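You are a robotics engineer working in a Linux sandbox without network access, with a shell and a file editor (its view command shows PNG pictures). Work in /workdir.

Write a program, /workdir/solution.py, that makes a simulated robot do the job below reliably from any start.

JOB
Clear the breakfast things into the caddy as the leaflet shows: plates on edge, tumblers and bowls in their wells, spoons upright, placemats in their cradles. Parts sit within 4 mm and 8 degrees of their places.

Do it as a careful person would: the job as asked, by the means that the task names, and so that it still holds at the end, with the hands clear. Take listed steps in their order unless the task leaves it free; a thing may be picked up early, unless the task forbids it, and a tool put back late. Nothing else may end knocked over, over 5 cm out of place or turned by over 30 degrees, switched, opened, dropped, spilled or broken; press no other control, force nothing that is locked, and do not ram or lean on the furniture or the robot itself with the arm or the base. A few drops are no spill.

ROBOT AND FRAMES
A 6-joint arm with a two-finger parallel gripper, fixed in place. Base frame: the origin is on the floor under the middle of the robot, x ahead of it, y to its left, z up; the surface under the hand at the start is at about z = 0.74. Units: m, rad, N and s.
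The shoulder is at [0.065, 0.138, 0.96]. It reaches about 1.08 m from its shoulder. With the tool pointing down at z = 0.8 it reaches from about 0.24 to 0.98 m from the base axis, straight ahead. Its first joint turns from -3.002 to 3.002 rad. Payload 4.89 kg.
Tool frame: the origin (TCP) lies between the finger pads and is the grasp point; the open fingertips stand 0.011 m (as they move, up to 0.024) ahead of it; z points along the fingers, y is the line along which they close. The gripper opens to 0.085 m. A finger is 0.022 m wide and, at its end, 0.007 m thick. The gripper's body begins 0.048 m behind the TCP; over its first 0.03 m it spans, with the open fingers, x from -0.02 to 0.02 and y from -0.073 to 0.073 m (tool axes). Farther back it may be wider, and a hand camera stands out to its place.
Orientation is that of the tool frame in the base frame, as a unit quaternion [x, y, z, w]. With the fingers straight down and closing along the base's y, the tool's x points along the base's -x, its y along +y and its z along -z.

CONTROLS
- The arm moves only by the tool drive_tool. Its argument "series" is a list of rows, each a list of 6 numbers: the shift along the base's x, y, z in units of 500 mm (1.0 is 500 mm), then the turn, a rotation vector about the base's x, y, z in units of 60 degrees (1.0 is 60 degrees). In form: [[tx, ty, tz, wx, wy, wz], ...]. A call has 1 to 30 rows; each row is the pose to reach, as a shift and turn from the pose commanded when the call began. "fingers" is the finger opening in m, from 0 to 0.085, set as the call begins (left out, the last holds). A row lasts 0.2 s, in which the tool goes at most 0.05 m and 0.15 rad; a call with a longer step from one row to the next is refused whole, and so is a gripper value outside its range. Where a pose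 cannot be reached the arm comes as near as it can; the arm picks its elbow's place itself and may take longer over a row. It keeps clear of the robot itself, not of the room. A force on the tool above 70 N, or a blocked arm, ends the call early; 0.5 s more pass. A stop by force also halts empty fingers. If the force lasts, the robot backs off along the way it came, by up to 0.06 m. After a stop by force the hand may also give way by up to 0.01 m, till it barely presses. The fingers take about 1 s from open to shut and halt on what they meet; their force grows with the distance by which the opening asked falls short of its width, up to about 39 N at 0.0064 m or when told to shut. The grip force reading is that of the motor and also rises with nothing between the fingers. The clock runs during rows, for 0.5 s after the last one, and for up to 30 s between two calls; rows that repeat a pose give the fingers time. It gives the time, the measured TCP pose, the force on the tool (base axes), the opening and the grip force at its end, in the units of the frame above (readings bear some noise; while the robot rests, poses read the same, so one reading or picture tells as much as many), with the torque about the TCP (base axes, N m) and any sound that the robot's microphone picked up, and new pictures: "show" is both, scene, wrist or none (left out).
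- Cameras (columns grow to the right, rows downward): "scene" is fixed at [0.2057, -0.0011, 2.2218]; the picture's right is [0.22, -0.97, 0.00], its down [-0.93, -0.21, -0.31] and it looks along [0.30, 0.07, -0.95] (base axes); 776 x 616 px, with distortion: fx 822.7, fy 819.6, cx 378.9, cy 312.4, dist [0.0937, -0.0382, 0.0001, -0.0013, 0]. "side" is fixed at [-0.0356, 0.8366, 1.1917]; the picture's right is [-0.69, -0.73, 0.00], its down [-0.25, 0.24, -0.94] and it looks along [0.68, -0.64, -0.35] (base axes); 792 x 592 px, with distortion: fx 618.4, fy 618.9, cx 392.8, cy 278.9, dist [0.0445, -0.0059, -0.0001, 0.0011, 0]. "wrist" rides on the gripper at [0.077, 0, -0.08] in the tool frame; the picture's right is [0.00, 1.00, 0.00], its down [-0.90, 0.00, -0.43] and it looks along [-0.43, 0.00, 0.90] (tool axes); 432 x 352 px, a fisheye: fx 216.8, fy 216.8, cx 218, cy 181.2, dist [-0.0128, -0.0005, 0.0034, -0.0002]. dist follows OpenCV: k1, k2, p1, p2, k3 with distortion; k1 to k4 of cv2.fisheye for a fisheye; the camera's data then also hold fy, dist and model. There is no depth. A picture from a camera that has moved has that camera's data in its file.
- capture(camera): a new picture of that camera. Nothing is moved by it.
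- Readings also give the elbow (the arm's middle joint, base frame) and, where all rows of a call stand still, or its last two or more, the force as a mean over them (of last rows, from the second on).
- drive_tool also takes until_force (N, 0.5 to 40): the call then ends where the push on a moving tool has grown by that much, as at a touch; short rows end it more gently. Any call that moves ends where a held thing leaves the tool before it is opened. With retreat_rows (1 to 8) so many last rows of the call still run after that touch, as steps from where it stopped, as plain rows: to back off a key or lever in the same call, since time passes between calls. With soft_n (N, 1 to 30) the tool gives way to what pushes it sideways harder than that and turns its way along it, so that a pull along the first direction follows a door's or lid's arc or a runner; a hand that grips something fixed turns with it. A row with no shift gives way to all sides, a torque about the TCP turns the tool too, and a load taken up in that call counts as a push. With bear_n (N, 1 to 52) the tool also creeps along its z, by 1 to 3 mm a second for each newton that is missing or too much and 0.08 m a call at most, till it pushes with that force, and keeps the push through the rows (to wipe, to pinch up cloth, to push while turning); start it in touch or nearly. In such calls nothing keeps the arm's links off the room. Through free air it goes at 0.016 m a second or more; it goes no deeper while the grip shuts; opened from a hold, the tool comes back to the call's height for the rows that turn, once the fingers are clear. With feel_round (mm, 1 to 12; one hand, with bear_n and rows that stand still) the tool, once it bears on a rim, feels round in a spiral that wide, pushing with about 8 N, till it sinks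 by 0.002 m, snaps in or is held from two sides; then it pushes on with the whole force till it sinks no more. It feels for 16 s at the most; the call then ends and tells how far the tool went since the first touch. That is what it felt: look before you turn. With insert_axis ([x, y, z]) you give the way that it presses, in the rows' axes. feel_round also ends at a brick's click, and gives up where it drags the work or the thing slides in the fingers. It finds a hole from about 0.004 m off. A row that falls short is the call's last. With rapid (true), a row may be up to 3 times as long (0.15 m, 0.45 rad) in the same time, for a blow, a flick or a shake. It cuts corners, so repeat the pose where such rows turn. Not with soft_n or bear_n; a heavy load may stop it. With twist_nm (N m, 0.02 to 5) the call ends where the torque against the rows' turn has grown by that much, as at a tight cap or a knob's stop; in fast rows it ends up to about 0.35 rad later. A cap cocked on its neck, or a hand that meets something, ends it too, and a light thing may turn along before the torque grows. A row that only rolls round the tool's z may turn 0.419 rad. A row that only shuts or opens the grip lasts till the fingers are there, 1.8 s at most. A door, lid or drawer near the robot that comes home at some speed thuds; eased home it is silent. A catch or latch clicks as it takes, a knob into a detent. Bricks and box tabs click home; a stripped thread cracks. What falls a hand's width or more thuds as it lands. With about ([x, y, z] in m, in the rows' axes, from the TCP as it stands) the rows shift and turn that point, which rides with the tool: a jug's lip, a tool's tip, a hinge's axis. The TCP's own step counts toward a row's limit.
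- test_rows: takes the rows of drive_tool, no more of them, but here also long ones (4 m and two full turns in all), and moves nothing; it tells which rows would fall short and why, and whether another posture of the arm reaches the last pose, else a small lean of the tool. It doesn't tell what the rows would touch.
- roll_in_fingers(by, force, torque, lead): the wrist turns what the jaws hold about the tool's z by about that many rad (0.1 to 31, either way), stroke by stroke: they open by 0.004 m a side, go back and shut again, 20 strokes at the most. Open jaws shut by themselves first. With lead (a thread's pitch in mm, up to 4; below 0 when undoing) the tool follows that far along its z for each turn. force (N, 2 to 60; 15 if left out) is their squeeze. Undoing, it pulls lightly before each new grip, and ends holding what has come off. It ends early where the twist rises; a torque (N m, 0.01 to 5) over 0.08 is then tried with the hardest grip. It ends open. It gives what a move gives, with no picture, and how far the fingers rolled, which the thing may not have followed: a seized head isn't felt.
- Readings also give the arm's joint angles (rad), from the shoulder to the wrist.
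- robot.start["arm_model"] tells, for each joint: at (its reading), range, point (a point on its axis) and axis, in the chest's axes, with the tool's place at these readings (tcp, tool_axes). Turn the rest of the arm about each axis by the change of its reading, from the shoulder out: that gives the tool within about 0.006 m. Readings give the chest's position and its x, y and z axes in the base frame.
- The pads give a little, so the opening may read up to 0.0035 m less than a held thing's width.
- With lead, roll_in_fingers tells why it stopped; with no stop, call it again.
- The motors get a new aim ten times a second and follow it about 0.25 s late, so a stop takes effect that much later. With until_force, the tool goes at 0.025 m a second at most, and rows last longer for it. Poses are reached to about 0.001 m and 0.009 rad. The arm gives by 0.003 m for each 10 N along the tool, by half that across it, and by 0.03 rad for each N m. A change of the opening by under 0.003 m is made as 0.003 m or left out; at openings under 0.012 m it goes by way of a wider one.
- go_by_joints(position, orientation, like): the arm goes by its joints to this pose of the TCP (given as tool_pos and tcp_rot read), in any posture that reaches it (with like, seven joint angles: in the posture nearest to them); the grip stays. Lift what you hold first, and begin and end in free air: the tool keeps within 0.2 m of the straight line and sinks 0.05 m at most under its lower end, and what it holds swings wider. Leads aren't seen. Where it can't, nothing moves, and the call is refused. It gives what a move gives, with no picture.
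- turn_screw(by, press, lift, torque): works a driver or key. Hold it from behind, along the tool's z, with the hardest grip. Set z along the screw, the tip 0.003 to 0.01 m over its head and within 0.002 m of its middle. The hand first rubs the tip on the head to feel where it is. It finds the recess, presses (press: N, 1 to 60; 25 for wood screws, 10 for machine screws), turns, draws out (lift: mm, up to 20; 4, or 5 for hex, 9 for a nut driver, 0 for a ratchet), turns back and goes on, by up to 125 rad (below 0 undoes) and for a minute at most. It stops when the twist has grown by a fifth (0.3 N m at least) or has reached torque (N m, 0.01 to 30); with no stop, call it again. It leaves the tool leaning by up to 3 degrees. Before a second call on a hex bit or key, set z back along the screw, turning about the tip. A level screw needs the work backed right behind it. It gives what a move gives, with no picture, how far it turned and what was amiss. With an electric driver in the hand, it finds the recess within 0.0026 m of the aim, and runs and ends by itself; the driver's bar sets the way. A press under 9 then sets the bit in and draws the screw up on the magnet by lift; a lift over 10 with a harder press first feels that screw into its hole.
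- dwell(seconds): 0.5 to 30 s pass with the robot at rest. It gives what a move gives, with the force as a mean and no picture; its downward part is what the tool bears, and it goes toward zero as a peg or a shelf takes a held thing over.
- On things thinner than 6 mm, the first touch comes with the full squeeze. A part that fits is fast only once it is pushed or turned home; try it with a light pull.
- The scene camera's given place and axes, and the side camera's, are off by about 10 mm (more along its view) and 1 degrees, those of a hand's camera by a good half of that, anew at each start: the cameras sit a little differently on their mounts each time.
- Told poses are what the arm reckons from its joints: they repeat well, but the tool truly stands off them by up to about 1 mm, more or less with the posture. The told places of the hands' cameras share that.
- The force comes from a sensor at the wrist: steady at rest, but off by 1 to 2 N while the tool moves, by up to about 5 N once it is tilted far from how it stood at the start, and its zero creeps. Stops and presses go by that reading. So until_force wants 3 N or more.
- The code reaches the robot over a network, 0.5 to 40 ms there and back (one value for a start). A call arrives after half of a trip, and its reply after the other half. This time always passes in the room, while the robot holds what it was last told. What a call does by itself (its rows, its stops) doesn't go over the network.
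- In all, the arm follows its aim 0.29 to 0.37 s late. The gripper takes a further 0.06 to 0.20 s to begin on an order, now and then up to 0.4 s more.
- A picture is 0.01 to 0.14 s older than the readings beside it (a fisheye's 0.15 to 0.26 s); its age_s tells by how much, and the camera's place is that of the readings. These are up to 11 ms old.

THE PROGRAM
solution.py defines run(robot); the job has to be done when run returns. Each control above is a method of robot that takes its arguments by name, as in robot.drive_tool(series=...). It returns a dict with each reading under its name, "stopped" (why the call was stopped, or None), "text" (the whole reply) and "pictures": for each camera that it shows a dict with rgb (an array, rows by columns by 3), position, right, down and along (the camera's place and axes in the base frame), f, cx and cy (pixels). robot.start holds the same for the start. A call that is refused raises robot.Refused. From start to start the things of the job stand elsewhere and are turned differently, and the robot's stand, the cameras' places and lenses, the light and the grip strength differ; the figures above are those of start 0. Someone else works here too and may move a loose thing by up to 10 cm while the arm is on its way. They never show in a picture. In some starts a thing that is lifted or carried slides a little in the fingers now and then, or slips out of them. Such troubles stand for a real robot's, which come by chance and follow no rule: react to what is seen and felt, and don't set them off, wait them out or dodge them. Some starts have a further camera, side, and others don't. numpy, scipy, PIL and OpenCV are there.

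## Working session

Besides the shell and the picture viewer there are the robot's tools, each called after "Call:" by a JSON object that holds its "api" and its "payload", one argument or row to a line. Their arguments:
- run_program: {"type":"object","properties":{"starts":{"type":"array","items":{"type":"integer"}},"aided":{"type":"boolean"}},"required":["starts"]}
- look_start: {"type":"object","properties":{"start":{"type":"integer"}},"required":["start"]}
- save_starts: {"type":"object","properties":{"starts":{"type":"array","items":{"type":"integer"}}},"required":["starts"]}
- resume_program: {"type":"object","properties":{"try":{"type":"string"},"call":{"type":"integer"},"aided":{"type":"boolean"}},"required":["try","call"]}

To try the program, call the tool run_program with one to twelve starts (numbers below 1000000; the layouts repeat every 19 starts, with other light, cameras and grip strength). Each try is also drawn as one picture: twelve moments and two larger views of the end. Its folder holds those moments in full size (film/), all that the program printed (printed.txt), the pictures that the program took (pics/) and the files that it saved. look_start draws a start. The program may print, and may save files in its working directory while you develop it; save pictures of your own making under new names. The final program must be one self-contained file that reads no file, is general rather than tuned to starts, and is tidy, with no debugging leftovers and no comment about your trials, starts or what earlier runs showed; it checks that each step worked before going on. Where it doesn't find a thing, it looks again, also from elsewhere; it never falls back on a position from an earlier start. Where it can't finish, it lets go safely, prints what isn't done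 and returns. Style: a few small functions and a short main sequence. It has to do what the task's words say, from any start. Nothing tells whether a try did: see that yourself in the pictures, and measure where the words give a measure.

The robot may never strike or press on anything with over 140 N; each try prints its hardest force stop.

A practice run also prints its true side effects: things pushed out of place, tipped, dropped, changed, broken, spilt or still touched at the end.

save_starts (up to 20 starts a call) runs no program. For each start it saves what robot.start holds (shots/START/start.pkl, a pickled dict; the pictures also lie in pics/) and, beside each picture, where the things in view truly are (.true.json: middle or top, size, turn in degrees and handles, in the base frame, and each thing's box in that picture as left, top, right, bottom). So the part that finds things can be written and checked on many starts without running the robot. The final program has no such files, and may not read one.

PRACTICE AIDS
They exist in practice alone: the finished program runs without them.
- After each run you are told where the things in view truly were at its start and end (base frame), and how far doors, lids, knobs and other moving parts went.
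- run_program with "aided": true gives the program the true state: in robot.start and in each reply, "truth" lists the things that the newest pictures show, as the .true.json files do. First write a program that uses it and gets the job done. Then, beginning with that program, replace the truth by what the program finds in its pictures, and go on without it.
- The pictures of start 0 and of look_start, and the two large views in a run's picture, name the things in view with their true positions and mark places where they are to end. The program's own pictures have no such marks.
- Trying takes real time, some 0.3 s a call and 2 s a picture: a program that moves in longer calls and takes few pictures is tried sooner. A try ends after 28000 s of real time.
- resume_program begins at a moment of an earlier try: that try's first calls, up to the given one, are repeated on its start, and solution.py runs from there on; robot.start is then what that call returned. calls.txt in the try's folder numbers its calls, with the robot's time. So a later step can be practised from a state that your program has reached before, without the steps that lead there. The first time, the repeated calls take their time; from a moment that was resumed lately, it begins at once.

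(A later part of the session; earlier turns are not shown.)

```bash
cd /workdir; ls; ls dev; wc -l dev/p*.py; diff solution.py old/solution_056.py && echo same; ls -d */ | tail -30
```

```text
dev
old
pics
runs
shots
solution.py
start0
v
all2.sh
base.py
build.sh
calls.sh
ck.py
ck2.py
ck3.py
ck4.py
dbg.py
dr.py
drop.py
e029.txt
e030.txt
e034.txt
e036.txt
e041.txt
e042.txt
e047.txt
e050.txt
e1.py
e2.py
e3.py
e4.py
e5.py
e5d.py
e6.py
ed.py
ends.pkl
ev.py
fitm.py
fp.py
harness.py
he14.npy
k131.py
k146.py
ld.py
m1.py
m145.py
m146.py
m147.py
m148.py
m149.py
m150.py
m151.py
m152.py
m2.py
m3.py
m4.py
matdrop.py
mix.py
mixa.txt
mixb.txt
mk209.py
mx.py
nofetch.py
o.png
offroll.py
ov.py
p0_geom.py
p1_kin.py
p2_shapes.py
p3_vision.py
p4_hand.py
p5_plan.py
p6_job.py
pl.py
plan041.txt
plan042.txt
pm.py
pp.py
pq.py
ptest.py
pv.py
px.py
px2.py
px3.pkl
px3.py
px4.py
px5.py
px6.py
px7.py
px8.py
r158.py
r162.py
r190.py
r258.py
rackstat.py
rk.py
rk2.py
rk3.pkl
rk3.py
rk4.py
rolls.py
rolls2.py
sh.py
short.sh
sl.py
sl2.py
sl3.py
slip.py
sm.py
snug.py
sp134.py
spy.py
sqtest.py
sqtest2.py
st107.py
st209.py
stop1.py
t1.py
t10.py
t11.py
t12.py
t13.py
t14.py
t15.py
t16.py
t17.py
t18.py
t19.py
t2.py
t20.py
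t21.py
t22.py
t23.py
t24.py
t3.py
t4.py
t5.py
t6.py
t7.py
t8.py
t9.py
t9b.py
tidy1.py
tip.py
trials.py
up1.py
up2.py
v155.py
vis.py
w155.py
w160.py
zs.py
   54 dev/p0_geom.py
   69 dev/p1_kin.py
  154 dev/p2_shapes.py
  170 dev/p3_vision.py
  153 dev/p4_hand.py
  141 dev/p5_plan.py
  417 dev/p6_job.py
   21 dev/pl.py
   12 dev/pm.py
   17 dev/pp.py
   18 dev/pq.py
   34 dev/ptest.py
   24 dev/pv.py
   17 dev/px.py
   21 dev/px2.py
   25 dev/px3.py
   13 dev/px4.py
   28 dev/px5.py
   20 dev/px6.py
   28 dev/px7.py
   25 dev/px8.py
 1461 total
same
dev/
old/
pics/
runs/
shots/
start0/
v/
```

```bash
cd /workdir; cat dev/p0_geom.py dev/p1_kin.py dev/p2_shapes.py
```

```text
"""Clears the breakfast things into the caddy in the leaflet's order: plates, tumblers, bowls,
spoons, placemats.

The hand camera finds the caddy and the things by their outlines. Each thing is then looked at
once more, grasped, carried low, set down by feel and checked in its place. After any setback
the robot looks again and goes on from what it finds. The main sequence is `run`, at the end.
"""
from functools import cache
from itertools import islice, pairwise, product

import cv2
import numpy as np
from scipy.spatial.transform import Rotation

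TABLE = 0.74
X, Y, Z = np.eye(3)
DEG = np.pi / 180


# ---------------------------------------------------------------- poses (4 x 4 matrices)

def shift(x=0.0, y=0.0, z=0.0):
    pose = np.eye(4)
    pose[:3, 3] = x, y, z
    return pose


def turn(vector):
    pose = np.eye(4)
    pose[:3, :3] = Rotation.from_rotvec(vector).as_matrix()
    return pose


def apply(pose, points):
    return np.asarray(points) @ pose[:3, :3].T + pose[:3, 3]


def rotvec(pose):
    return Rotation.from_matrix(pose[:3, :3]).as_rotvec()


def nudge(pose, six):
    """The pose, shifted and turned in its own axes."""
    return pose @ shift(*six[:3]) @ turn(six[3:6])


def unit(vectors):
    return vectors / (np.linalg.norm(vectors, axis=-1, keepdims=True) + 1e-12)


inv, norm = np.linalg.inv, np.linalg.norm
DOWN = turn(Y * np.pi)


# ---------------------------------------------------------------- the arm's build

SHOULDER = np.array([0.06, 0.0, 0.96])
UPPER_ARM, FOREARM, SIDE_STEP, WRIST_LINK, TOOL_LENGTH = 0.4246, 0.392, 0.134, 0.1, 0.242
REACH = UPPER_ARM + FOREARM - 0.012  # of the forearm's end


def posture(tool):
    """For a tool pose: the angles (base, pitch, bend, roll) that orient it, the places of the
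    arm's last housings, and how much reach is to spare (below zero: out of reach)."""
    wrist = tool[:3, 3] - TOOL_LENGTH * tool[:3, 2]
    x, y, _ = wrist - SHOULDER
    base = np.arctan2(y, x) - np.arcsin(SIDE_STEP / max(np.hypot(x, y), SIDE_STEP))
    local = turn(-Z * base) @ tool @ DOWN
    pitch, bend, roll = Rotation.from_matrix(local[:3, :3]).as_euler("YXZ")
    side = turn(Z * base)[:3, 1]
    link = (turn(Z * base) @ turn(Y * pitch))[:3, 0]
    forearm_end = wrist - WRIST_LINK * link - SIDE_STEP * side
    stretch = norm(forearm_end - SHOULDER)
    spare = min(REACH - stretch, stretch - 0.17,
                0.3 * (2.95 - abs(roll)), 0.3 * (1.36 - bend), 1.2 + bend, 0.3 * (1.75 - abs(pitch)))
    aim = (forearm_end - SHOULDER) / stretch
    lift = np.arccos(np.clip((UPPER_ARM ** 2 + stretch ** 2 - FOREARM ** 2) / (2 * UPPER_ARM * stretch), -1, 1))
    elbow = SHOULDER + UPPER_ARM * (aim * np.cos(lift) + np.cross(aim, side) * np.sin(lift))
    housings = [wrist, wrist - WRIST_LINK * link, *np.linspace(forearm_end, elbow, 5)[:3]]
    return np.array([base, pitch, bend, roll]), housings, spare


def fingertips(opening):
    """How far the fingertips stand ahead of the TCP."""
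    return np.sqrt(0.05715 ** 2 - (opening / 2 - 0.0052) ** 2) - 0.0325


def balls(tool, opening):
    """Balls (x, y, z, radius) that cover the fingers, the hand, its camera and the forearm."""
    tip, pad = fingertips(opening), opening / 2
    outer_link = np.linspace((pad + 0.0245, tip - 0.051), (0.055 + 0.16 * pad, -0.063 - 0.56 * pad), 3)
    hand = [(0, 0, z, 0.045) for z in (-0.095, -0.13, -0.165)] + [(0.085, 0, -0.088, 0.026), (-0.04, 0, -0.1, 0.025)]
    for s in (-1, 1):
        hand += [(x, s * (pad + 0.002), tip - back, 0.005) for x in (-0.006, 0.006) for back in (0.005, 0.015)]
        hand += [(0, s * (pad + 0.004), tip - 0.028, 0.012), (0, s * (pad + 0.014), tip - 0.046, 0.017),
                 (0, s * (0.047 + 0.17 * pad), -0.045 - 0.5 * pad, 0.019), (0, s * (0.025 + 0.6 * pad), -0.035, 0.019)]
        hand += [(x, s * y, z, 0.009) for x in (-0.007, 0.007) for y, z in outer_link]
    hand = np.array(hand)
    return np.vstack([np.c_[apply(tool, hand[:, :3]), hand[:, 3]], np.c_[posture(tool)[1], np.full(5, 0.065)]])


def clearance(covers, things):
    """The least gap from a set of balls (or from each of many sets) to the things and the table.
    The fingers' small balls may go right down to the table."""
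    middles, radii = covers[..., :3], covers[..., 3]
    gaps = middles[..., 2] - TABLE
    gaps = np.where((radii > 0) & (radii < 0.018), radii + 20 * (gaps - radii + 0.0025), gaps)
    for thing in things:
        near = norm(middles - thing.pose[:3, 3], axis=-1) < SPAN[thing.kind] + radii + 0.03
        if near.any():
            gaps[near] = np.minimum(gaps[near], distance([thing], middles[near]))
    return (gaps - radii).min(-1)


def merit(tool, opening, things):
    """How good a tool pose is; below zero it is out of reach or touches something."""
    angles, _, spare = posture(tool)
    if spare < 0:
        return spare - 1
    gap = clearance(balls(tool, opening), things)
    return gap - 0.001 if gap < 0.001 else min(gap, 0.02) + 0.15 * min(spare, 0.04) + 0.0004 * (np.pi - abs(angles[3]))


# ---------------------------------------------------------------- the things' shapes
# A thing's origin is its middle and its z axis is its long or round axis. The caddy's origin is on
# the table, with x to the right and y to the back as in the leaflet's view from above.
# An outline is a table of rows: point, outward normal, tint. The tint weighs the logarithms
# of red, green and blue so that their sum is higher inside the outline than outside.

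STEEL, RED, WOOD = np.array([-0.7, 0, 1.0]), np.array([1.0, -1, 0]), np.array([0, 1.3, -0.3])
CANE, PAPER = np.array([1.5, 0, -0.5]), np.array([0, 0, 1.0])
LYING = turn(Y * 90 * DEG)


def line(start, end, normal, tint, step=0.005):
    count = max(2, int(norm(np.subtract(end, start)) / step))
    points = np.linspace(start, end, 2 * count + 1)[1::2]
    return np.hstack([points, np.tile([*normal, *tint], (count, 1))])


def oblong(x0, x1, y0, y1, z, tint, step=0.005):
    corners = [(x0, y0, z), (x1, y0, z), (x1, y1, z), (x0, y1, z), (x0, y0, z)]
    return np.vstack([line(a, b, n, tint, step) for a, b, n in zip(corners, corners[1:], (-Y, X, Y, -X))])


def oval(x, y, z, radii, tint, count=48):
    angles = np.arange(count) * 2 * np.pi / count
    rays, radii = np.c_[np.cos(angles), np.sin(angles), 0 * angles], np.r_[radii * np.ones(2), 1]
    return np.hstack([rays * radii + (x, y, z), unit(rays / radii), np.tile(tint, (count, 1))])


def turned(spin, *parts):
    """The parts of an outline, joined and turned."""
    rows = np.vstack(parts)
    return np.hstack([apply(spin, rows[:, :3]), apply(spin, rows[:, 3:6]), rows[:, 6:]])


def toppled(half, foot, mouth):
    """The outline of a cup on its side, from half its height and its two radii: the two sides,
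    the rim, and the upper half of the foot, whose underside only mirrors the table."""
    sides = [line((0, foot * s, -half), (0, (mouth - 0.0015) * s, half), Y * s, STEEL, 0.004) for s in (-1, 1)]
    base, rim = oval(0, 0, -half, foot, STEEL, 32)[10:23], oval(0, 0, half, mouth, STEEL, 48)
    base[:, 3:6], rim[:, 3:6] = unit(0.2 * base[:, 3:6] - Z), unit(rim[:, 3:6] + Z)
    return np.vstack([*sides, base, rim])


def block(x0, x1, y0, y1, z0, z1, rounding=0.0):
    """A solid: middle, half sizes, and the radius of its corners round z."""
    return [(x0 + x1) / 2, (y0 + y1) / 2, (z0 + z1) / 2, (x1 - x0) / 2, (y1 - y0) / 2, (z1 - z0) / 2, rounding]


def drum(radius, z0, z1):
    return block(-radius, radius, -radius, radius, z0, z1, radius)


WELLS_X, HOLES_X, HOLES_Y = (0.0575, 0.1363), (-0.1245, -0.0445), 0.0071
CADDY_BLOCKS = [(-0.18, 0.18, -0.132, 0.132, 0, 0.01), (0.015, 0.1792, -0.0256, 0.1305, 0, 0.034),
                (-0.15, -0.02, -0.0096, 0.0244, 0, 0.05), (-0.1565, -0.1455, -0.131, -0.028, 0, 0.034),
                (0.1458, 0.1568, -0.131, -0.028, 0, 0.034)]
CADDY_BLOCKS += [(x - 0.0097, x + 0.0097, *ys, 0, 0.03) for x in (-0.1, 0.1003)
                 for ys in ((-0.1312, -0.1256), (-0.0857, -0.0739), (-0.0337, -0.028))]
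RACK = (-0.18, 0.01, 0.0545, 0.126, 0, 0.088)

OUTLINES = {
    "caddy": np.vstack([oblong(*b[:4], b[5], WOOD) for b in CADDY_BLOCKS]
                       + [oval(x, y, 0.034, r, -WOOD) for x in WELLS_X for y, r in ((0.094, 0.0261), (0.016, 0.0342))]
                       + [oval(x, HOLES_Y, 0.05, 0.0074, -WOOD, 16) for x in HOLES_X]),
    "leaflet": np.vstack([line((-0.21, -0.095, 0), (0.21, -0.095, 0), -Y, PAPER, 0.01)]
                         + [line((0.21 * s, 0.6 * z - 0.11, z), (0.21 * s, 0.6 * z - 0.08, z), X * s, PAPER, 0.003)
                            for s in (-1, 1) for z in (0.02, 0.05, 0.085)]),
    "plate": oval(0, 0, 0.0095, 0.09, STEEL, 96),
    "racked": np.vstack([*[np.roll(oval(0, 0, 0.0095, radius, tint, 96), 5, 0)[:59]  # both edges of the rim
                           for radius, tint in ((0.09, STEEL), (0.0875, -STEEL))],
                         [[*row[:3], *-unit(row[3:6] + 2.5 * Z), *STEEL]  # the back edge of the wall
                          for row in oval(0, 0, -0.007, 0.082, STEEL, 96)[8:41]]]),
    "tumbler": oval(0, 0, 0.042, 0.029, STEEL),
    "bowl": oval(0, 0, 0.0185, 0.037, STEEL),
    "spoon": turned(inv(LYING), oblong(-0.0725, 0.0115, -0.006, 0.006, 0, RED, 0.002),
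                    oval(0.0515, 0, 0, (0.021, 0.0135), STEEL, 32)),
    "standing": np.vstack([line((0, 0.006 * s, -0.03), (0, 0.006 * s, 0.01), Y * s, RED, 0.002) for s in (-1, 1)]),
    "placemat": turned(inv(LYING),
                       *[line((-0.125, 0.0175 * s, 0), (0.125, 0.0175 * s, 0), Y * s, CANE) for s in (-1, 1)],
                       *[line((x * s, -0.007, 0.017), (x * s, 0.007, 0.017), X * s * side, CANE, 0.0015)
                         for s in (-1, 1) for x, side in ((0.0055, -1), (0.1266, 1))]),
    "toppled tumbler": toppled(0.042, 0.0218, 0.029),
    "toppled bowl": toppled(0.0185, 0.025, 0.037),
}
CUPS = ("tumbler", "bowl")
SLENDER = ("spoon", "standing", "placemat", "toppled tumbler", "toppled bowl")
SOLIDS = {
    "caddy": [block(*b) for b in CADDY_BLOCKS + [RACK]],
    "leaflet": [block(-0.215, 0.215, 0.6 * z[0] - 0.097, 0.1, *z) for z in pairwise(np.linspace(0, 0.52, 17) ** 2)],
    "plate": [drum(0.09, -0.01, 0.01)],
    "tumbler": [drum(0.029, -0.0425, 0.0425)],
    "bowl": [drum(0.037, -0.019, 0.019)],
    "spoon": [drum(0.006, -0.0725, 0.03), block(-0.004, 0.004, -0.0135, 0.0135, 0.03, 0.0725)],
    "placemat": [drum(0.0175, -0.14, 0.14)],
}
RESTING = {"caddy": shift(), "leaflet": shift(), "plate": shift(z=0.01), "tumbler": shift(z=0.0425),
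           "bowl": shift(z=0.019), "spoon": shift(z=0.006) @ LYING, "placemat": shift(z=0.0175) @ LYING,
           "toppled tumbler": shift(z=0.0265) @ turn(Y * 86.5 * DEG),
           "toppled bowl": shift(z=0.03) @ turn(Y * 73 * DEG)}


class Thing:
    def __init__(self, kind, pose):
        self.kind, self.pose = kind, pose

    @property
    def aspect(self):
        """The name of the outline that it shows."""
        if self.kind == "plate" and self.pose[2, 1] > 0.98 and self.pose[2, 3] < TABLE + 0.12:
            return "racked"
        if self.kind == "spoon" and self.pose[2, 2] > 0.98 and self.pose[2, 3] < TABLE + 0.1:
            return "standing"
        return f"toppled {self.kind}" if self.kind in CUPS and self.pose[2, 2] < 0.6 else self.kind

    @property
    def resting(self):
        """Whether it lies squarely on the table."""
        rest = shift(z=TABLE) @ RESTING.get(self.aspect, shift())
        tilt = np.arccos(0.9999 * self.pose[2, 2]) - np.arccos(rest[2, 2])
        return abs(self.pose[2, 3] - rest[2, 3]) < 0.003 and abs(tilt) < 0.04

    def core(self):
        """Points along its axis, well inside it."""
        length = max(abs(solid[2]) + solid[5] for solid in SOLIDS[self.kind]) - 0.005
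        return apply(self.pose, np.linspace(-length * Z, length * Z, 15))

    def surface(self):
        """Points that span its solids."""
        points = []
        for *middle, x, y, z, rounding in SOLIDS[self.kind]:
            ring = oval(0, 0, 0, x, Z, 4 + int(200 * x)) if rounding else oblong(-x, x, -y, y, 0, Z, 0.015)
            points += [ring[:, :3] + middle + Z * level for level in np.linspace(-z, z, 2 + int(z / 0.015))]
        return apply(self.pose, np.vstack(points))


SPAN = {kind: norm(Thing(kind, shift()).surface(), axis=1).max() for kind in SOLIDS}


def distance(things, points):
    """How far each point is from the nearest of these things (below zero: inside one)."""
    nearest = np.full(points.shape[:-1], np.inf)
    for thing in things:
        local = np.moveaxis(apply(inv(thing.pose), points), -1, 0)
        for *middle, x, y, z, rounding in SOLIDS[thing.kind]:
            a, b, up = (np.abs(p - m) - half for p, m, half in zip(local, middle, (x - rounding, y - rounding, z)))
            nearest = np.minimum(nearest, corner(corner(a, b) - rounding, up))
    return nearest


def corner(a, b):
    """The signed distance from the quarter plane where a and b are both below zero."""
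    return np.sqrt(np.maximum(a, 0) ** 2 + np.maximum(b, 0) ** 2) + np.minimum(np.maximum(a, b), 0)
```

```bash
cd /workdir; cat dev/p3_vision.py dev/p4_hand.py
```

```text
# ---------------------------------------------------------------- seeing

class View:
    """A picture of the hand camera. `mount` corrects the camera's told place."""

    def __init__(self, picture, opening, mount):
        self.lens, self.opening, self.mount = picture, opening, mount
        self.told = shift(*picture["position"])
        self.told[:3, :3] = np.column_stack([picture["right"], picture["down"], picture["along"]])
        self.rgb = cv2.GaussianBlur(picture["rgb"].astype(np.float32), (0, 0), 0.6) + 8

    @property
    def camera(self):
        return nudge(self.told, self.mount)

    def project(self, points):
        lens, local = self.lens, apply(inv(self.camera), points)
        angle = np.arctan2(norm(local[..., :2], axis=-1), local[..., 2])[..., None]
        angle = angle * np.polyval([*lens["dist"][::-1], 1], np.minimum(angle, 1.3) ** 2)
        return unit(local[..., :2]) * angle * (lens["f"], lens["fy"]) + (lens["cx"], lens["cy"])

    def shows(self, pixels):
        """Which pixels lie in the picture and off the gripper."""
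        across, row = np.abs(pixels[..., 0] - self.lens["cx"]), pixels[..., 1]
        aside = across - 930 * self.opening
        gripper = (aside > -6) & (row > 203 + 130 * self.opening + 0.5 * np.maximum(aside - 25, 0))
        inside = (across < 208) & (np.hypot(across, row - self.lens["cy"]) < 215) & (row > 4) & (row < 325)
        return inside & ~gripper

    def colours(self, pixels):
        pixels = pixels.astype(np.float32)
        return cv2.remap(self.rgb, pixels[..., 0], pixels[..., 1], cv2.INTER_CUBIC, borderMode=cv2.BORDER_REPLICATE)


def slopes(views, grid, tint):
    """The direction in which the tint rises, on a level grid of points, averaged over the views."""
    total, weights = 0, 1e-6
    for view in views:
        pixels, ray = view.project(grid), view.camera[:3, 3] - grid
        weight = (view.shows(pixels) * unit(ray)[..., 2] / (ray ** 2).sum(-1)).clip(0)[..., None]
        level = cv2.GaussianBlur(np.log(np.maximum(view.colours(pixels), 4)) @ tint, (0, 0), 1.0)
        slope = np.dstack(np.gradient(level))
        slope = np.dstack([slope, -(slope * ray[..., :2]).sum(-1) / np.maximum(ray[..., 2], 0.01)])
        total = total + weight * slope / np.maximum(norm(slope, axis=-1, keepdims=True), 0.07)
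        weights = weights + weight
    return (total / weights).astype(np.float32)


def search(views, outline, middle, reach, spins, cell):
    """The poses within reach (along x, y, z) of `middle` in which the outline matches the views
    best, with their scores."""
    border = int(norm(outline[:, :3], axis=1).max() / cell) + 2
    xs, ys, levels = (np.arange(-int(r / cell), int(r / cell) + 1) for r in reach)
    wide = [np.arange(cells[0] - border, cells[-1] + border + 1) for cells in (xs, ys)]
    grid = middle + cell * np.stack(np.meshgrid(*wide, [0], indexing="ij"), -1)[:, :, 0]
    layer = cache(lambda level, *tint: slopes(views, grid + cell * level * Z, np.array(tint)))
    best, which = np.zeros((len(xs), len(ys))), np.zeros((len(xs), len(ys), 2), int)
    for number, spin in enumerate(spins):
        rows = turned(spin, outline).astype(np.float32)
        cells = (np.round(rows[:, :3] / cell).astype(int) + (border, border, 0)).tolist()
        for level in levels:
            score = -sum(layer(level + k, *row[6:])[i:i + len(xs), j:j + len(ys)] @ row[3:6]
                         for (i, j, k), row in zip(cells, rows)) / len(rows)
            which[score > best], best = (number, level), np.maximum(best, score)
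    peaks = map(tuple, np.argwhere((best == cv2.dilate(best, np.ones((9, 9), np.uint8))) & (best > 0)))
    return [(best[i, j], shift(*middle + cell * np.array([xs[i], ys[j], which[i, j, 1]])) @ spins[which[i, j, 0]])
            for i, j in sorted(peaks, key=lambda at: -best[at])[:10]]


def silhouette(aspect, eye):
    """The outline as it is seen from the eye (in the thing's axes), and its direction at each point."""
    outline = OUTLINES[aspect].copy()
    if aspect not in SLENDER:
        return outline, np.cross(Z, outline[:, 3:6])
    outline[:, 1] *= 1 + 0.5 * np.minimum(outline[:, 1] ** 2 / (eye[:2] @ eye[:2]), 0.25)
    outline = turned(turn(Z * np.arctan2(-eye[1], -eye[0])), outline)
    directions = np.cross(unit(eye * (1, 1, 0)), outline[:, 3:6])
    if not aspect.startswith("toppled"):
        return outline, directions
    ends, facing = outline[:, 5] != 0, (eye - outline[:, :3]) * outline[:, 3:6]
    directions[ends] = np.cross(Z, outline[ends, 3:6])
    hidden = (outline[:, 5] > 0) & (facing[:, :2].sum(1) * facing[:, 2] > 0)  # the rim, inside the silhouette
    return outline[~hidden], directions[~hidden]


def edges(view, thing, reach, screens):
    """Looks across the thing's outline for its edges. Gives their points (in its own axes), the
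    pixels found, the normals there, weights, and how many of the points were in sight."""
    outline, directions = silhouette(thing.aspect, apply(inv(thing.pose), view.camera[:3, 3]))
    points, normals = apply(thing.pose, outline[:, :3]), outline[:, 3:6] @ thing.pose[:3, :3].T
    pixels = view.project(points)
    along = unit(view.project(apply(thing.pose, outline[:, :3] + 1e-4 * directions)) - pixels)
    across = along[:, ::-1] * (1, -1)
    across *= np.sign(((view.project(points + 1e-4 * normals) - pixels) * across).sum(1))[:, None]
    sight = points[:, None] + unit(view.camera[:3, 3] - points)[:, None] * np.arange(0.004, 0.16, 0.006)[:, None]
    visible = view.shows(pixels) & (distance(screens, sight).min(1) > -0.001)
    steps = np.arange(-reach - 1, reach + 1.01, 0.25)
    colours = np.mean([view.colours((pixels + k * along)[:, None] + steps[:, None] * across[:, None])
                       for k in (-1.5, 0, 1.5)], 0)
    level = (colours / colours.mean(1, keepdims=True) * outline[:, None, 6:]).sum(-1)
    drop, steps = level[:, :-6] - level[:, 6:], steps[4:-4]
    before, here, after = drop[:, :-2], drop[:, 1:-1], drop[:, 2:]
    strength = here * ((here >= before) & (here > after)) * np.exp(-0.5 * (steps / reach) ** 2)
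    at = np.arange(len(points)), strength.argmax(1)
    offset = steps[at[1]] + 0.125 * (before - after)[at] / np.minimum((before - 2 * here + after)[at], -1e-6)
    good = visible & (strength[at] > 0.06)
    found = pixels + offset[:, None] * across
    return outline[good, :3], found[good], across[good], np.minimum(strength[at][good] / 0.25, 1), visible.sum()


def fit(views, thing, leeway, screens=(), frame=None, reaches=(6, 4, 2.5, 2)):
    """Draws the thing's outline onto the edges in the views. `leeway` is how far it may plausibly
    shift and turn, in the frame (the base's axes at its middle, if none is given); six further
    numbers let the camera's mount be fitted too. Gives the fitted thing, with `share` (how much of
    its visible outline matches) and `sight` (how many whole outlines' worth was visible)."""
    frame = shift(*thing.pose[:3, 3]) if frame is None else frame
    mount, leeway = views[0].mount, np.array(leeway) + 1e-9
    x = np.r_[np.zeros(6), mount][:len(leeway)] / leeway

    def moved(x):
        mount[:len(x) - 6] = (x * leeway)[6:]
        return Thing(thing.kind, nudge(frame, x * leeway) @ inv(frame) @ thing.pose)

    def misses(x):
        pose = moved(x).pose
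        return np.concatenate([((view.project(apply(pose, points)) - pixels) * normals).sum(1)
                               for view, (points, pixels, normals, *_) in zip(views, found)])

    for reach in reaches:
        found = [edges(view, moved(x), reach, screens) for view in views]
        weights = np.concatenate([f[3] for f in found])
        for _ in range(3):
            miss = misses(x)
            slope = np.array([misses(x + step) - miss for step in 1e-3 * np.eye(len(x))]) / 1e-3
            trust = slope * weights ** 2 / (1 + (miss / (reach / 4)) ** 2)
            x = x - np.linalg.solve(trust @ slope.T + np.eye(len(x)), trust @ miss + x)
    fitted, whole = moved(x), len(OUTLINES[thing.aspect])
    fitted.sight = sum(f[-1] for f in found) / whole
    fitted.share = weights[np.abs(misses(x)) < 1.6].sum() / whole / max(fitted.sight, 0.25)
    return fitted


FLAT, ASKEW = (0.01, 0.01, 0, 0, 0, 0.1), (0.01, 0.01, 0.01, 0.1, 0.1, 0.1)
YAWS = {"caddy": range(0, 360, 3), "leaflet": range(-130, -49, 3), "spoon": range(0, 360, 5),
        "placemat": range(0, 180, 3), "toppled tumbler": range(0, 360, 10), "toppled bowl": range(0, 360, 10)}
TILTS = {"plate": range(0, 91, 10), "tumbler": range(0, 46, 15), "bowl": range(0, 46, 15), "spoon": range(30, 151, 12),
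         "placemat": range(69, 91, 7), "toppled tumbler": range(60, 106, 15), "toppled bowl": range(60, 91, 15)}


def sparse(aspect, count):
    return OUTLINES[aspect][::max(1, len(OUTLINES[aspect]) // count)]


def search_table(views, aspect):
    """Poses in which a thing may rest on the table."""
    rest = shift(0.75, 0.05, TABLE) @ RESTING[aspect]
    spins = [turn(Z * yaw * DEG) @ turn(rotvec(rest)) for yaw in YAWS.get(aspect, [0])]
    count, cell = (160, 0.004) if aspect in ("caddy", "leaflet") else (40, 0.003)
    return search(views, sparse(aspect, count), rest[:3, 3], (0.48, 0.8, 0), spins, cell)


def search_askew(views, aspect, near):
    """Poses in which a thing may lie near a point, tilted or on top of something."""
    step = 8 if aspect in ("spoon", "placemat") else 12
    spins = [turn(Z * yaw * DEG) @ turn(Y * tilt * DEG) for tilt in TILTS[aspect]
             for yaw in np.linspace(0, 360, 1 + int(360 / step * np.sin(tilt * DEG)), endpoint=False)]
    outline = sparse(aspect, 36 if aspect.startswith("toppled") else 24)
    return search(views, outline, np.r_[near[:2], TABLE + 0.06], (0.17, 0.17, 0.05), spins, 0.004)


# ---------------------------------------------------------------- moving

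class Setback(Exception):
    """A step did not work."""


def backed(tool, by=0.07):
    return tool @ shift(z=-by)


def between(start, end, shares, pivot=np.eye(4), delay=0.0):
    """Poses on the way from start to end. The pivot (tool axes) goes straight, the turn about the
    vertical goes the way round that the wrist allows, and the tilting waits for `delay` of the way."""
    swing = (posture(end)[0] - posture(start)[0])[[0, 3]].sum()
    tilt = rotvec(turn(-Z * swing) @ end @ inv(start))
    a, b = start @ pivot, end @ pivot
    facing = shift(*-a[:3, 3]) @ a @ inv(pivot)
    return [shift(*(a + t * (b - a))[:3, 3]) @ turn(Z * swing * t) @ turn(tilt * max(t - delay, 0) / (1 - delay))
            @ facing for t in shares]


def within_reach(tool):
    """The pose, drawn in toward the shoulder if it lies too far out."""
    inward = unit((SHOULDER - tool[:3, 3]) * (1, 1, 0))
    nearer = (shift(*inward * d) @ tool for d in np.arange(0, 0.2, 0.01))
    return next((pose for pose in nearer if norm(posture(pose)[1][2] - SHOULDER) < REACH + 0.002), tool)


def raised(path, start, end, cover, things):
    """The path, with each pose raised as far as it takes to pass the things. Gives the rises too."""
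    covers, steps = np.array([cover(pose) for pose in path]), np.arange(len(path))
    at_start, at_end = (max(clearance(cover(pose), things), 0.002) for pose in (start, end))
    wanted = np.minimum(np.minimum(at_start + 0.005 * steps, at_end + 0.005 * steps[::-1]), 0.02) - 0.001
    rises = np.full(len(path), 0.315)
    for step in 0.16 / 2 ** np.arange(6):
        rises -= step * (clearance(covers + np.multiply.outer(rises - step, [0, 0, 1, 0])[:, None], things) > wanted)
    rises[[0, -1]] = np.maximum(rises[[0, -1]], [(start - path[0])[2, 3], (end - path[-1])[2, 3]])
    rises = (rises - 0.02 * np.maximum(np.abs(steps[:, None] - steps) - 1, 0)).max(1)
    return [within_reach(shift(z=rise) @ pose) for rise, pose in zip(rises, path)], rises


def route(start, end, opening, things, load, area):
    """A way from start to above end that keeps the arm and its load clear of the things. The empty
    hand flies high. A load stays low, level and among the things, where a fall does it no harm,
    and a placemat that is brought in lengthwise keeps straight on."""
    pivot, cargo = (np.eye(4), np.zeros((0, 3))) if load is None else (load.pose, load.surface())
    if load and load.kind in ("tumbler", "placemat"):  # held so deep that it may sink in the grip and stay
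        things = [Thing(thing.kind, shift(z=0.01) @ thing.pose) for thing in things]
    shares, (a, b) = np.linspace(0, 1, 25), ((pose @ pivot)[:3, 3] for pose in (start, end))
    heights = a[2] + shares * (b - a)[2]
    sink = np.minimum(heights - TABLE - 0.13, 0) if load is None else heights - heights.min()
    bends = (product((0, -0.05, 0.05, -0.11, 0.11, -0.18, 0.18), (0, -0.05, 0.05), (0.6, 0)) if load
             else product((0, -0.11, 0.11), [0], [0]))
    lengthwise = bool(load) and load.kind == "placemat" and abs(unit(b - a) @ (start @ pivot)[:3, 2]) > 0.95

    def cover(tool):
        return np.vstack([balls(tool, opening), np.c_[apply(tool, cargo), np.full(len(cargo), -0.01)]])

    ways, least_spare = [], min(posture(start)[2], posture(end)[2], 0) - 0.015
    for bow, wave, delay in bends:
        aside = np.outer(bow * np.sin(np.pi * shares) + wave * np.sin(2 * np.pi * shares), unit(np.cross(Z, b - a)))
        path = [within_reach(shift(*step) @ pose)
                for step, pose in zip(aside - np.outer(sink, Z), between(start, end, shares, pivot, delay))]
        path, rises = raised(path, start, end, cover, things)
        if min(posture(pose)[2] for pose in path) > least_spare:
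            track = np.array([(pose @ pivot)[:3, 3] for pose in path])
            astray = np.array([max(0.03 - cv2.pointPolygonTest(area, (x, y), True), 0) for x, y, _ in track])
            effort = norm(np.diff(track, axis=0), axis=1) @ (0.02 + rises + astray)[1:]
            ways.append((effort + lengthwise * (abs(bow) + abs(wave)), path))
    return min(ways, key=lambda way: way[0])[1] if ways else None


def footprint(things):
    """The part of the table that the things show to be there."""
    return cv2.convexHull(np.vstack([thing.surface()[:, :2] for thing in things]).astype(np.float32))


class Hand:
    def __init__(self, robot):
        self.robot, self.mount, self.area = robot, np.zeros(6), np.zeros((1, 2), np.float32)
        self.note(robot.start)

    def note(self, reply):
        self.pose = shift(*reply["tool_pos"]) @ turn(Rotation.from_quat(reply["tcp_rot"]).as_rotvec())
        self.opening, self.stopped = reply["width"], reply["stopped"]

    def drive(self, poses, **options):
        rows = [[*(pose - self.pose)[:3, 3] / 0.5, *rotvec(pose @ inv(self.pose)) / (60 * DEG)] for pose in poses]
        try:
            self.note(self.robot.drive_tool(series=rows, **options))
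        except self.robot.Refused as refusal:
            raise Setback(str(refusal)) from refusal

    def follow(self, path, pace, **options):
        """Goes through the poses, at most `pace` metres a row, until something stops it."""
        path = [self.pose] + path
        turns = [rotvec(b @ inv(a)) for a, b in zip(path, path[1:])]
        lengths = [max(norm((b - a)[:3, 3]), 0.3 * norm(w)) + 1e-9 for a, b, w in zip(path, path[1:], turns)]
        marks = np.r_[0, np.cumsum(lengths)]
        count = int(marks[-1] / pace) + 1
        poses = []
        for where in np.interp(np.arange(1, count + 1) / count, marks / marks[-1], np.arange(len(path))):
            i = min(int(where), len(turns) - 1)
            poses.append(turn(turns[i] * (where - i)) @ path[i])
            poses[-1][:3, 3] = (path[i] + (where - i) * (path[i + 1] - path[i]))[:3, 3]
        for first in range(0, count, 29):
            stretch = poses[first:first + 29]
            self.drive(stretch + stretch[-1:], **options)
            if not self.stopped and norm((self.pose - stretch[-1])[:3, 3]) > 0.015:
                self.stopped = "the arm fell short"
            if self.stopped:
                break

    def move(self, *path, pace=0.01):
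        self.follow(list(path), pace)
        if self.stopped:
            raise Setback(self.stopped)

    def feel(self, goal, force=5.0, pace=0.004):
        """Creeps toward the goal until something pushes back. Returns how far short it ended."""
        self.follow([goal], pace, until_force=force)
        return norm((self.pose - goal)[:3, 3])

    def travel(self, goal, things, load=None):
        """Goes round and over the things to the goal, feeling its way for the last of the descent."""
        path = route(self.pose, goal, self.opening, things, load, self.area)
        if path is None:
            raise Setback("no clear way for the arm")
        self.move(*path, pace=0.02 if load else 0.035)
        if norm((path[-1] - goal)[:3, 3]) > 0.001 and self.feel(goal, 8) > 0.005:
            raise Setback("something is in the way")

    def fingers(self, opening):
        self.drive([self.pose] * 4, fingers=opening)

    def look(self):
        return View(self.robot.capture(camera="wrist")["pictures"]["wrist"], self.opening, self.mount)

    def tour(self, poses, things):
        """Takes a picture from each of the poses that it can get to."""
        views = []
        for pose in [pose for pose in map(within_reach, poses) if merit(pose, 0.085, things) > 0]:
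            try:
                self.travel(pose, things)
            except Setback as setback:
                print(f"One view is left out: {setback}")
                continue
            if self.opening < 0.083:
                self.fingers(0.085)
            views.append(self.look())
        return views
```

```bash
cd /workdir; cat dev/p5_plan.py
```

```text
# ---------------------------------------------------------------- places and grips

ORDER = ("plate", "tumbler", "bowl", "spoon", "placemat")
FLOOR = 0.0118
PLACES = {  # in the caddy's axes, in the order of filling
    "plate": [shift(-0.085, y, FLOOR + 0.09) @ turn(X * 90 * DEG) for y in (0.1064, 0.0744)],
    "tumbler": [shift(x, 0.094, FLOOR + 0.0425) for x in WELLS_X],
    "bowl": [shift(x, 0.016, FLOOR + 0.019) for x in WELLS_X],
    "spoon": [shift(x, HOLES_Y, FLOOR + 0.0725) for x in HOLES_X],
    "placemat": [shift(0, y, FLOOR + 0.0175) @ LYING for y in (-0.0538, -0.1057)],
}
PLATE_LEAN = shift(z=-0.003) @ turn(-X * 3 * DEG)  # how a plate settles against the back of its slot
HOVER = {"plate": 0.09, "tumbler": 0.036, "bowl": 0.036, "spoon": 0.052, "placemat": 0.04}
WIDTH = {"plate": 0.003, "tumbler": 0.057, "bowl": 0.073, "spoon": 0.012, "placemat": 0.035}
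WIDE = {"plate": 0.016, "tumbler": 0.078, "bowl": 0.085, "spoon": 0.022, "placemat": 0.055}
NARROW = {"plate": 0.014, "tumbler": 0.068, "bowl": 0.083, "spoon": 0.02, "placemat": 0.043}


def spins(axis, degrees):
    return [turn(axis * d * DEG) for d in degrees]


FLIPS, ROUND = spins(Z, (0, 180)), spins(Z, range(0, 360, 15))
TAKE_SPINS = {"plate": ROUND, "tumbler": ROUND, "bowl": ROUND, "spoon": [shift()], "placemat": spins(X, (0, 180))}
PUT_SPINS = {**TAKE_SPINS, "plate": [shift()], "spoon": ROUND}


def slanted(lean, roll=0):
    return DOWN @ turn(X * roll * DEG) @ turn(Y * lean * DEG)


def grips(kind):
    """The tool poses, in a thing's own axes, in which it may be stowed, each with its drawback."""
    tip = fingertips(WIDTH[kind])
    if kind == "plate":  # pinched by its flared wall
        wall = shift(0, 0.0888, 0.01) @ turn(-X * 22 * DEG) @ DOWN @ shift(z=0.014 - tip)
        return [(wall @ flip, 0) for flip in FLIPS]
    if kind == "tumbler":
        return [(shift(z=0.0325) @ slanted(-lean), lean) for lean in (0, 15, 30)]
    if kind == "bowl":
        return [(shift(z=0.019 - 0.0002 * lean) @ slanted(-lean) @ shift(z=0.013 - tip - 0.0004 * lean), 2 * lean)
                for lean in (0, 12, 24)]
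    if kind == "spoon":  # slanted, so that the handle stands out toward the camera
        return [(inv(LYING) @ shift(-0.004, 0, -0.005) @ slanted(40) @ shift(0.011, 0, -tip), 0)]
    return [(inv(LYING) @ shift(0.02) @ slanted(-lean) @ shift(z=0.011 - tip), lean) for lean in (0, 15, 30)]


def sideways(kind, lean, down=0.0):
    """A grip just below a cup's rim, or farther down, for a cup that has toppled."""
    return shift(z=(0.024 if kind == "tumbler" else 0.016) - down) @ slanted(lean)


def fetching_grips(kind):
    """Grips in which a thing that lies awkwardly can be fetched, to be laid ready on the table."""
    if kind != "spoon":
        downs = {"tumbler": (0, 0.02), "bowl": (0,)}.get(kind, ())
        return ([(grip @ flip, drawback) for grip, drawback in grips(kind) for flip in FLIPS]
                + [(sideways(kind, lean * s, down), lean + 2000 * down)
                   for lean, s, down in product(range(45, 121, 15), (-1, 1), downs)])
    holds, tips = [], [(x, y, fingertips(0.02)) for x in (-0.011, 0.011) for y in (-0.017, 0.017)]
    slants = [*product((0, -20, 20, -40, 40, -52, 52), (0, -10, 10)), *product((0, -20, 20), (-16, 16, -22, 22))]
    for (lean, roll), flip in product(slants, FLIPS):
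        tool = slanted(lean, roll) @ shift(0.011 * np.clip(lean / 30, -1, 1), 0, -fingertips(0.02)) @ flip
        tool = backed(tool, (-0.0055 - apply(tool, tips)[:, 2].min()) / -tool[2, 2])
        holds.append((inv(LYING) @ shift(-0.006) @ tool, abs(lean) / 2 + roll ** 2 / 4))
    return holds


def approaches(kind, fetching):
    """How the hand may be turned about a thing that it takes: the turn, the opening, the drawback."""
    ways = [(spin, opening[kind], drawback) for spin in TAKE_SPINS[kind]
            for opening, drawback in ((WIDE, 0), (NARROW, 50))]
    if kind == "spoon" and fetching:  # closing fingers swing or push it into line
        ways += [(shift(z=-0.006) @ turn(X * skew * DEG) @ shift(z=0.006), 0.02 + 0.0005 * abs(skew), 4 * abs(skew))
                 for skew in (-25, -15, 15, 25)]
        ways += [(shift(y=aside), 0.02, 70) for aside in (-0.004, 0.004)]
    return ways


def access(tool, opening, things):
    """How good a tool pose is, together with the straight approach to it."""
    return min(merit(backed(tool, by), opening, things) for by in (0, 0.02, 0.045, 0.07))


def alike(a, b):
    """Whether two tool poses make much the same grasp."""
    return norm((a - b)[:3, 3]) < 0.02 and a[:3, 2] @ b[:3, 2] > 0.985 and abs(a[:3, 1] @ b[:3, 1]) > 0.9


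def takes(thing, grip, others, fetching, failed=()):
    """The ways to get the thing into the grip: how easy it is, the hand's turn about it, the opening."""
    ways = [(access(thing.pose @ spin @ grip, opening, others), drawback, spin, opening)
            for spin, opening, drawback in approaches(thing.kind, fetching)
            if not any(alike(thing.pose @ spin @ grip, pose) for pose in failed)]
    return [(room - 0.0002 * drawback, spin, opening) for room, drawback, spin, opening in ways if room > 0]


def ease(thing, others):
    """How easily the thing can be fetched from among the others."""
    return max((take[0] - 0.0002 * drawback for grip, drawback in fetching_grips(thing.kind)
                for take in takes(thing, grip, others, True)), default=-1)


def choose(thing, goals, others, failed, fetching=False):
    """The best way to take the thing and set it down: the hand's turn about it, the opening, the
    grip and one of the goals. Grasps like the failed ones are left out. None if there is no way."""
    kind, options = thing.kind, []
    for grip, drawback in fetching_grips(kind) if fetching else grips(kind):
        ways = takes(thing, grip, others, fetching, failed)
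        for goal in goals if ways else []:
            put = min(merit(shift(z=up) @ backed(goal @ grip, by), NARROW[kind], others)
                      for up, by in ((0.005, 0), (0, 0.03), (HOVER[kind], 0)))
            options += [(put + take - 0.0002 * drawback - 0.003 * norm(rotvec(goal @ inv(thing.pose @ spin))),
                         spin, opening, grip, goal) for take, spin, opening in ways if put > 0]
    return max(options, key=lambda option: option[0])[1:] if options else None


def free_spots(thing, aspect, area, now, later):
    """Other poses on the table, the nearest first, that are free now and from which it is easily
    taken later, with room and reach to spare."""
    kind = thing.kind
    grip = grips(kind)[0][0] if aspect == kind else sideways(kind, -45)
    middles = [middle for middle in product(np.arange(0.3, 1, 0.03), np.arange(-0.6, 0.7, 0.03))
               if cv2.pointPolygonTest(area, middle, True) > 0.06 and norm(middle - thing.pose[:2, 3]) > 0.02]
    for middle, spin in product(sorted(middles, key=lambda middle: norm(middle - thing.pose[:2, 3])), ROUND):
        pose = shift(*middle, TABLE) @ spin @ RESTING[aspect]
        if distance(now, Thing(kind, pose).surface()).min() > 0.015 and access(pose @ grip, WIDE[kind], later) > 0.023:
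            yield pose


def fetching_plan(thing, area, now, later, failed):
    """A way to lay a thing that lies awkwardly ready on the table. A toppled cup that can't be
    stood up at once is laid down where it can be. None if there is no way."""
    for aspect in [thing.kind] + [thing.aspect] * thing.aspect.startswith("toppled"):
        spots = free_spots(thing, aspect, area, now, later)
        for count in (30, 90, 270):
            if plan := choose(thing, list(islice(spots, count)), now, failed, fetching=True):
                return plan
    return None
```

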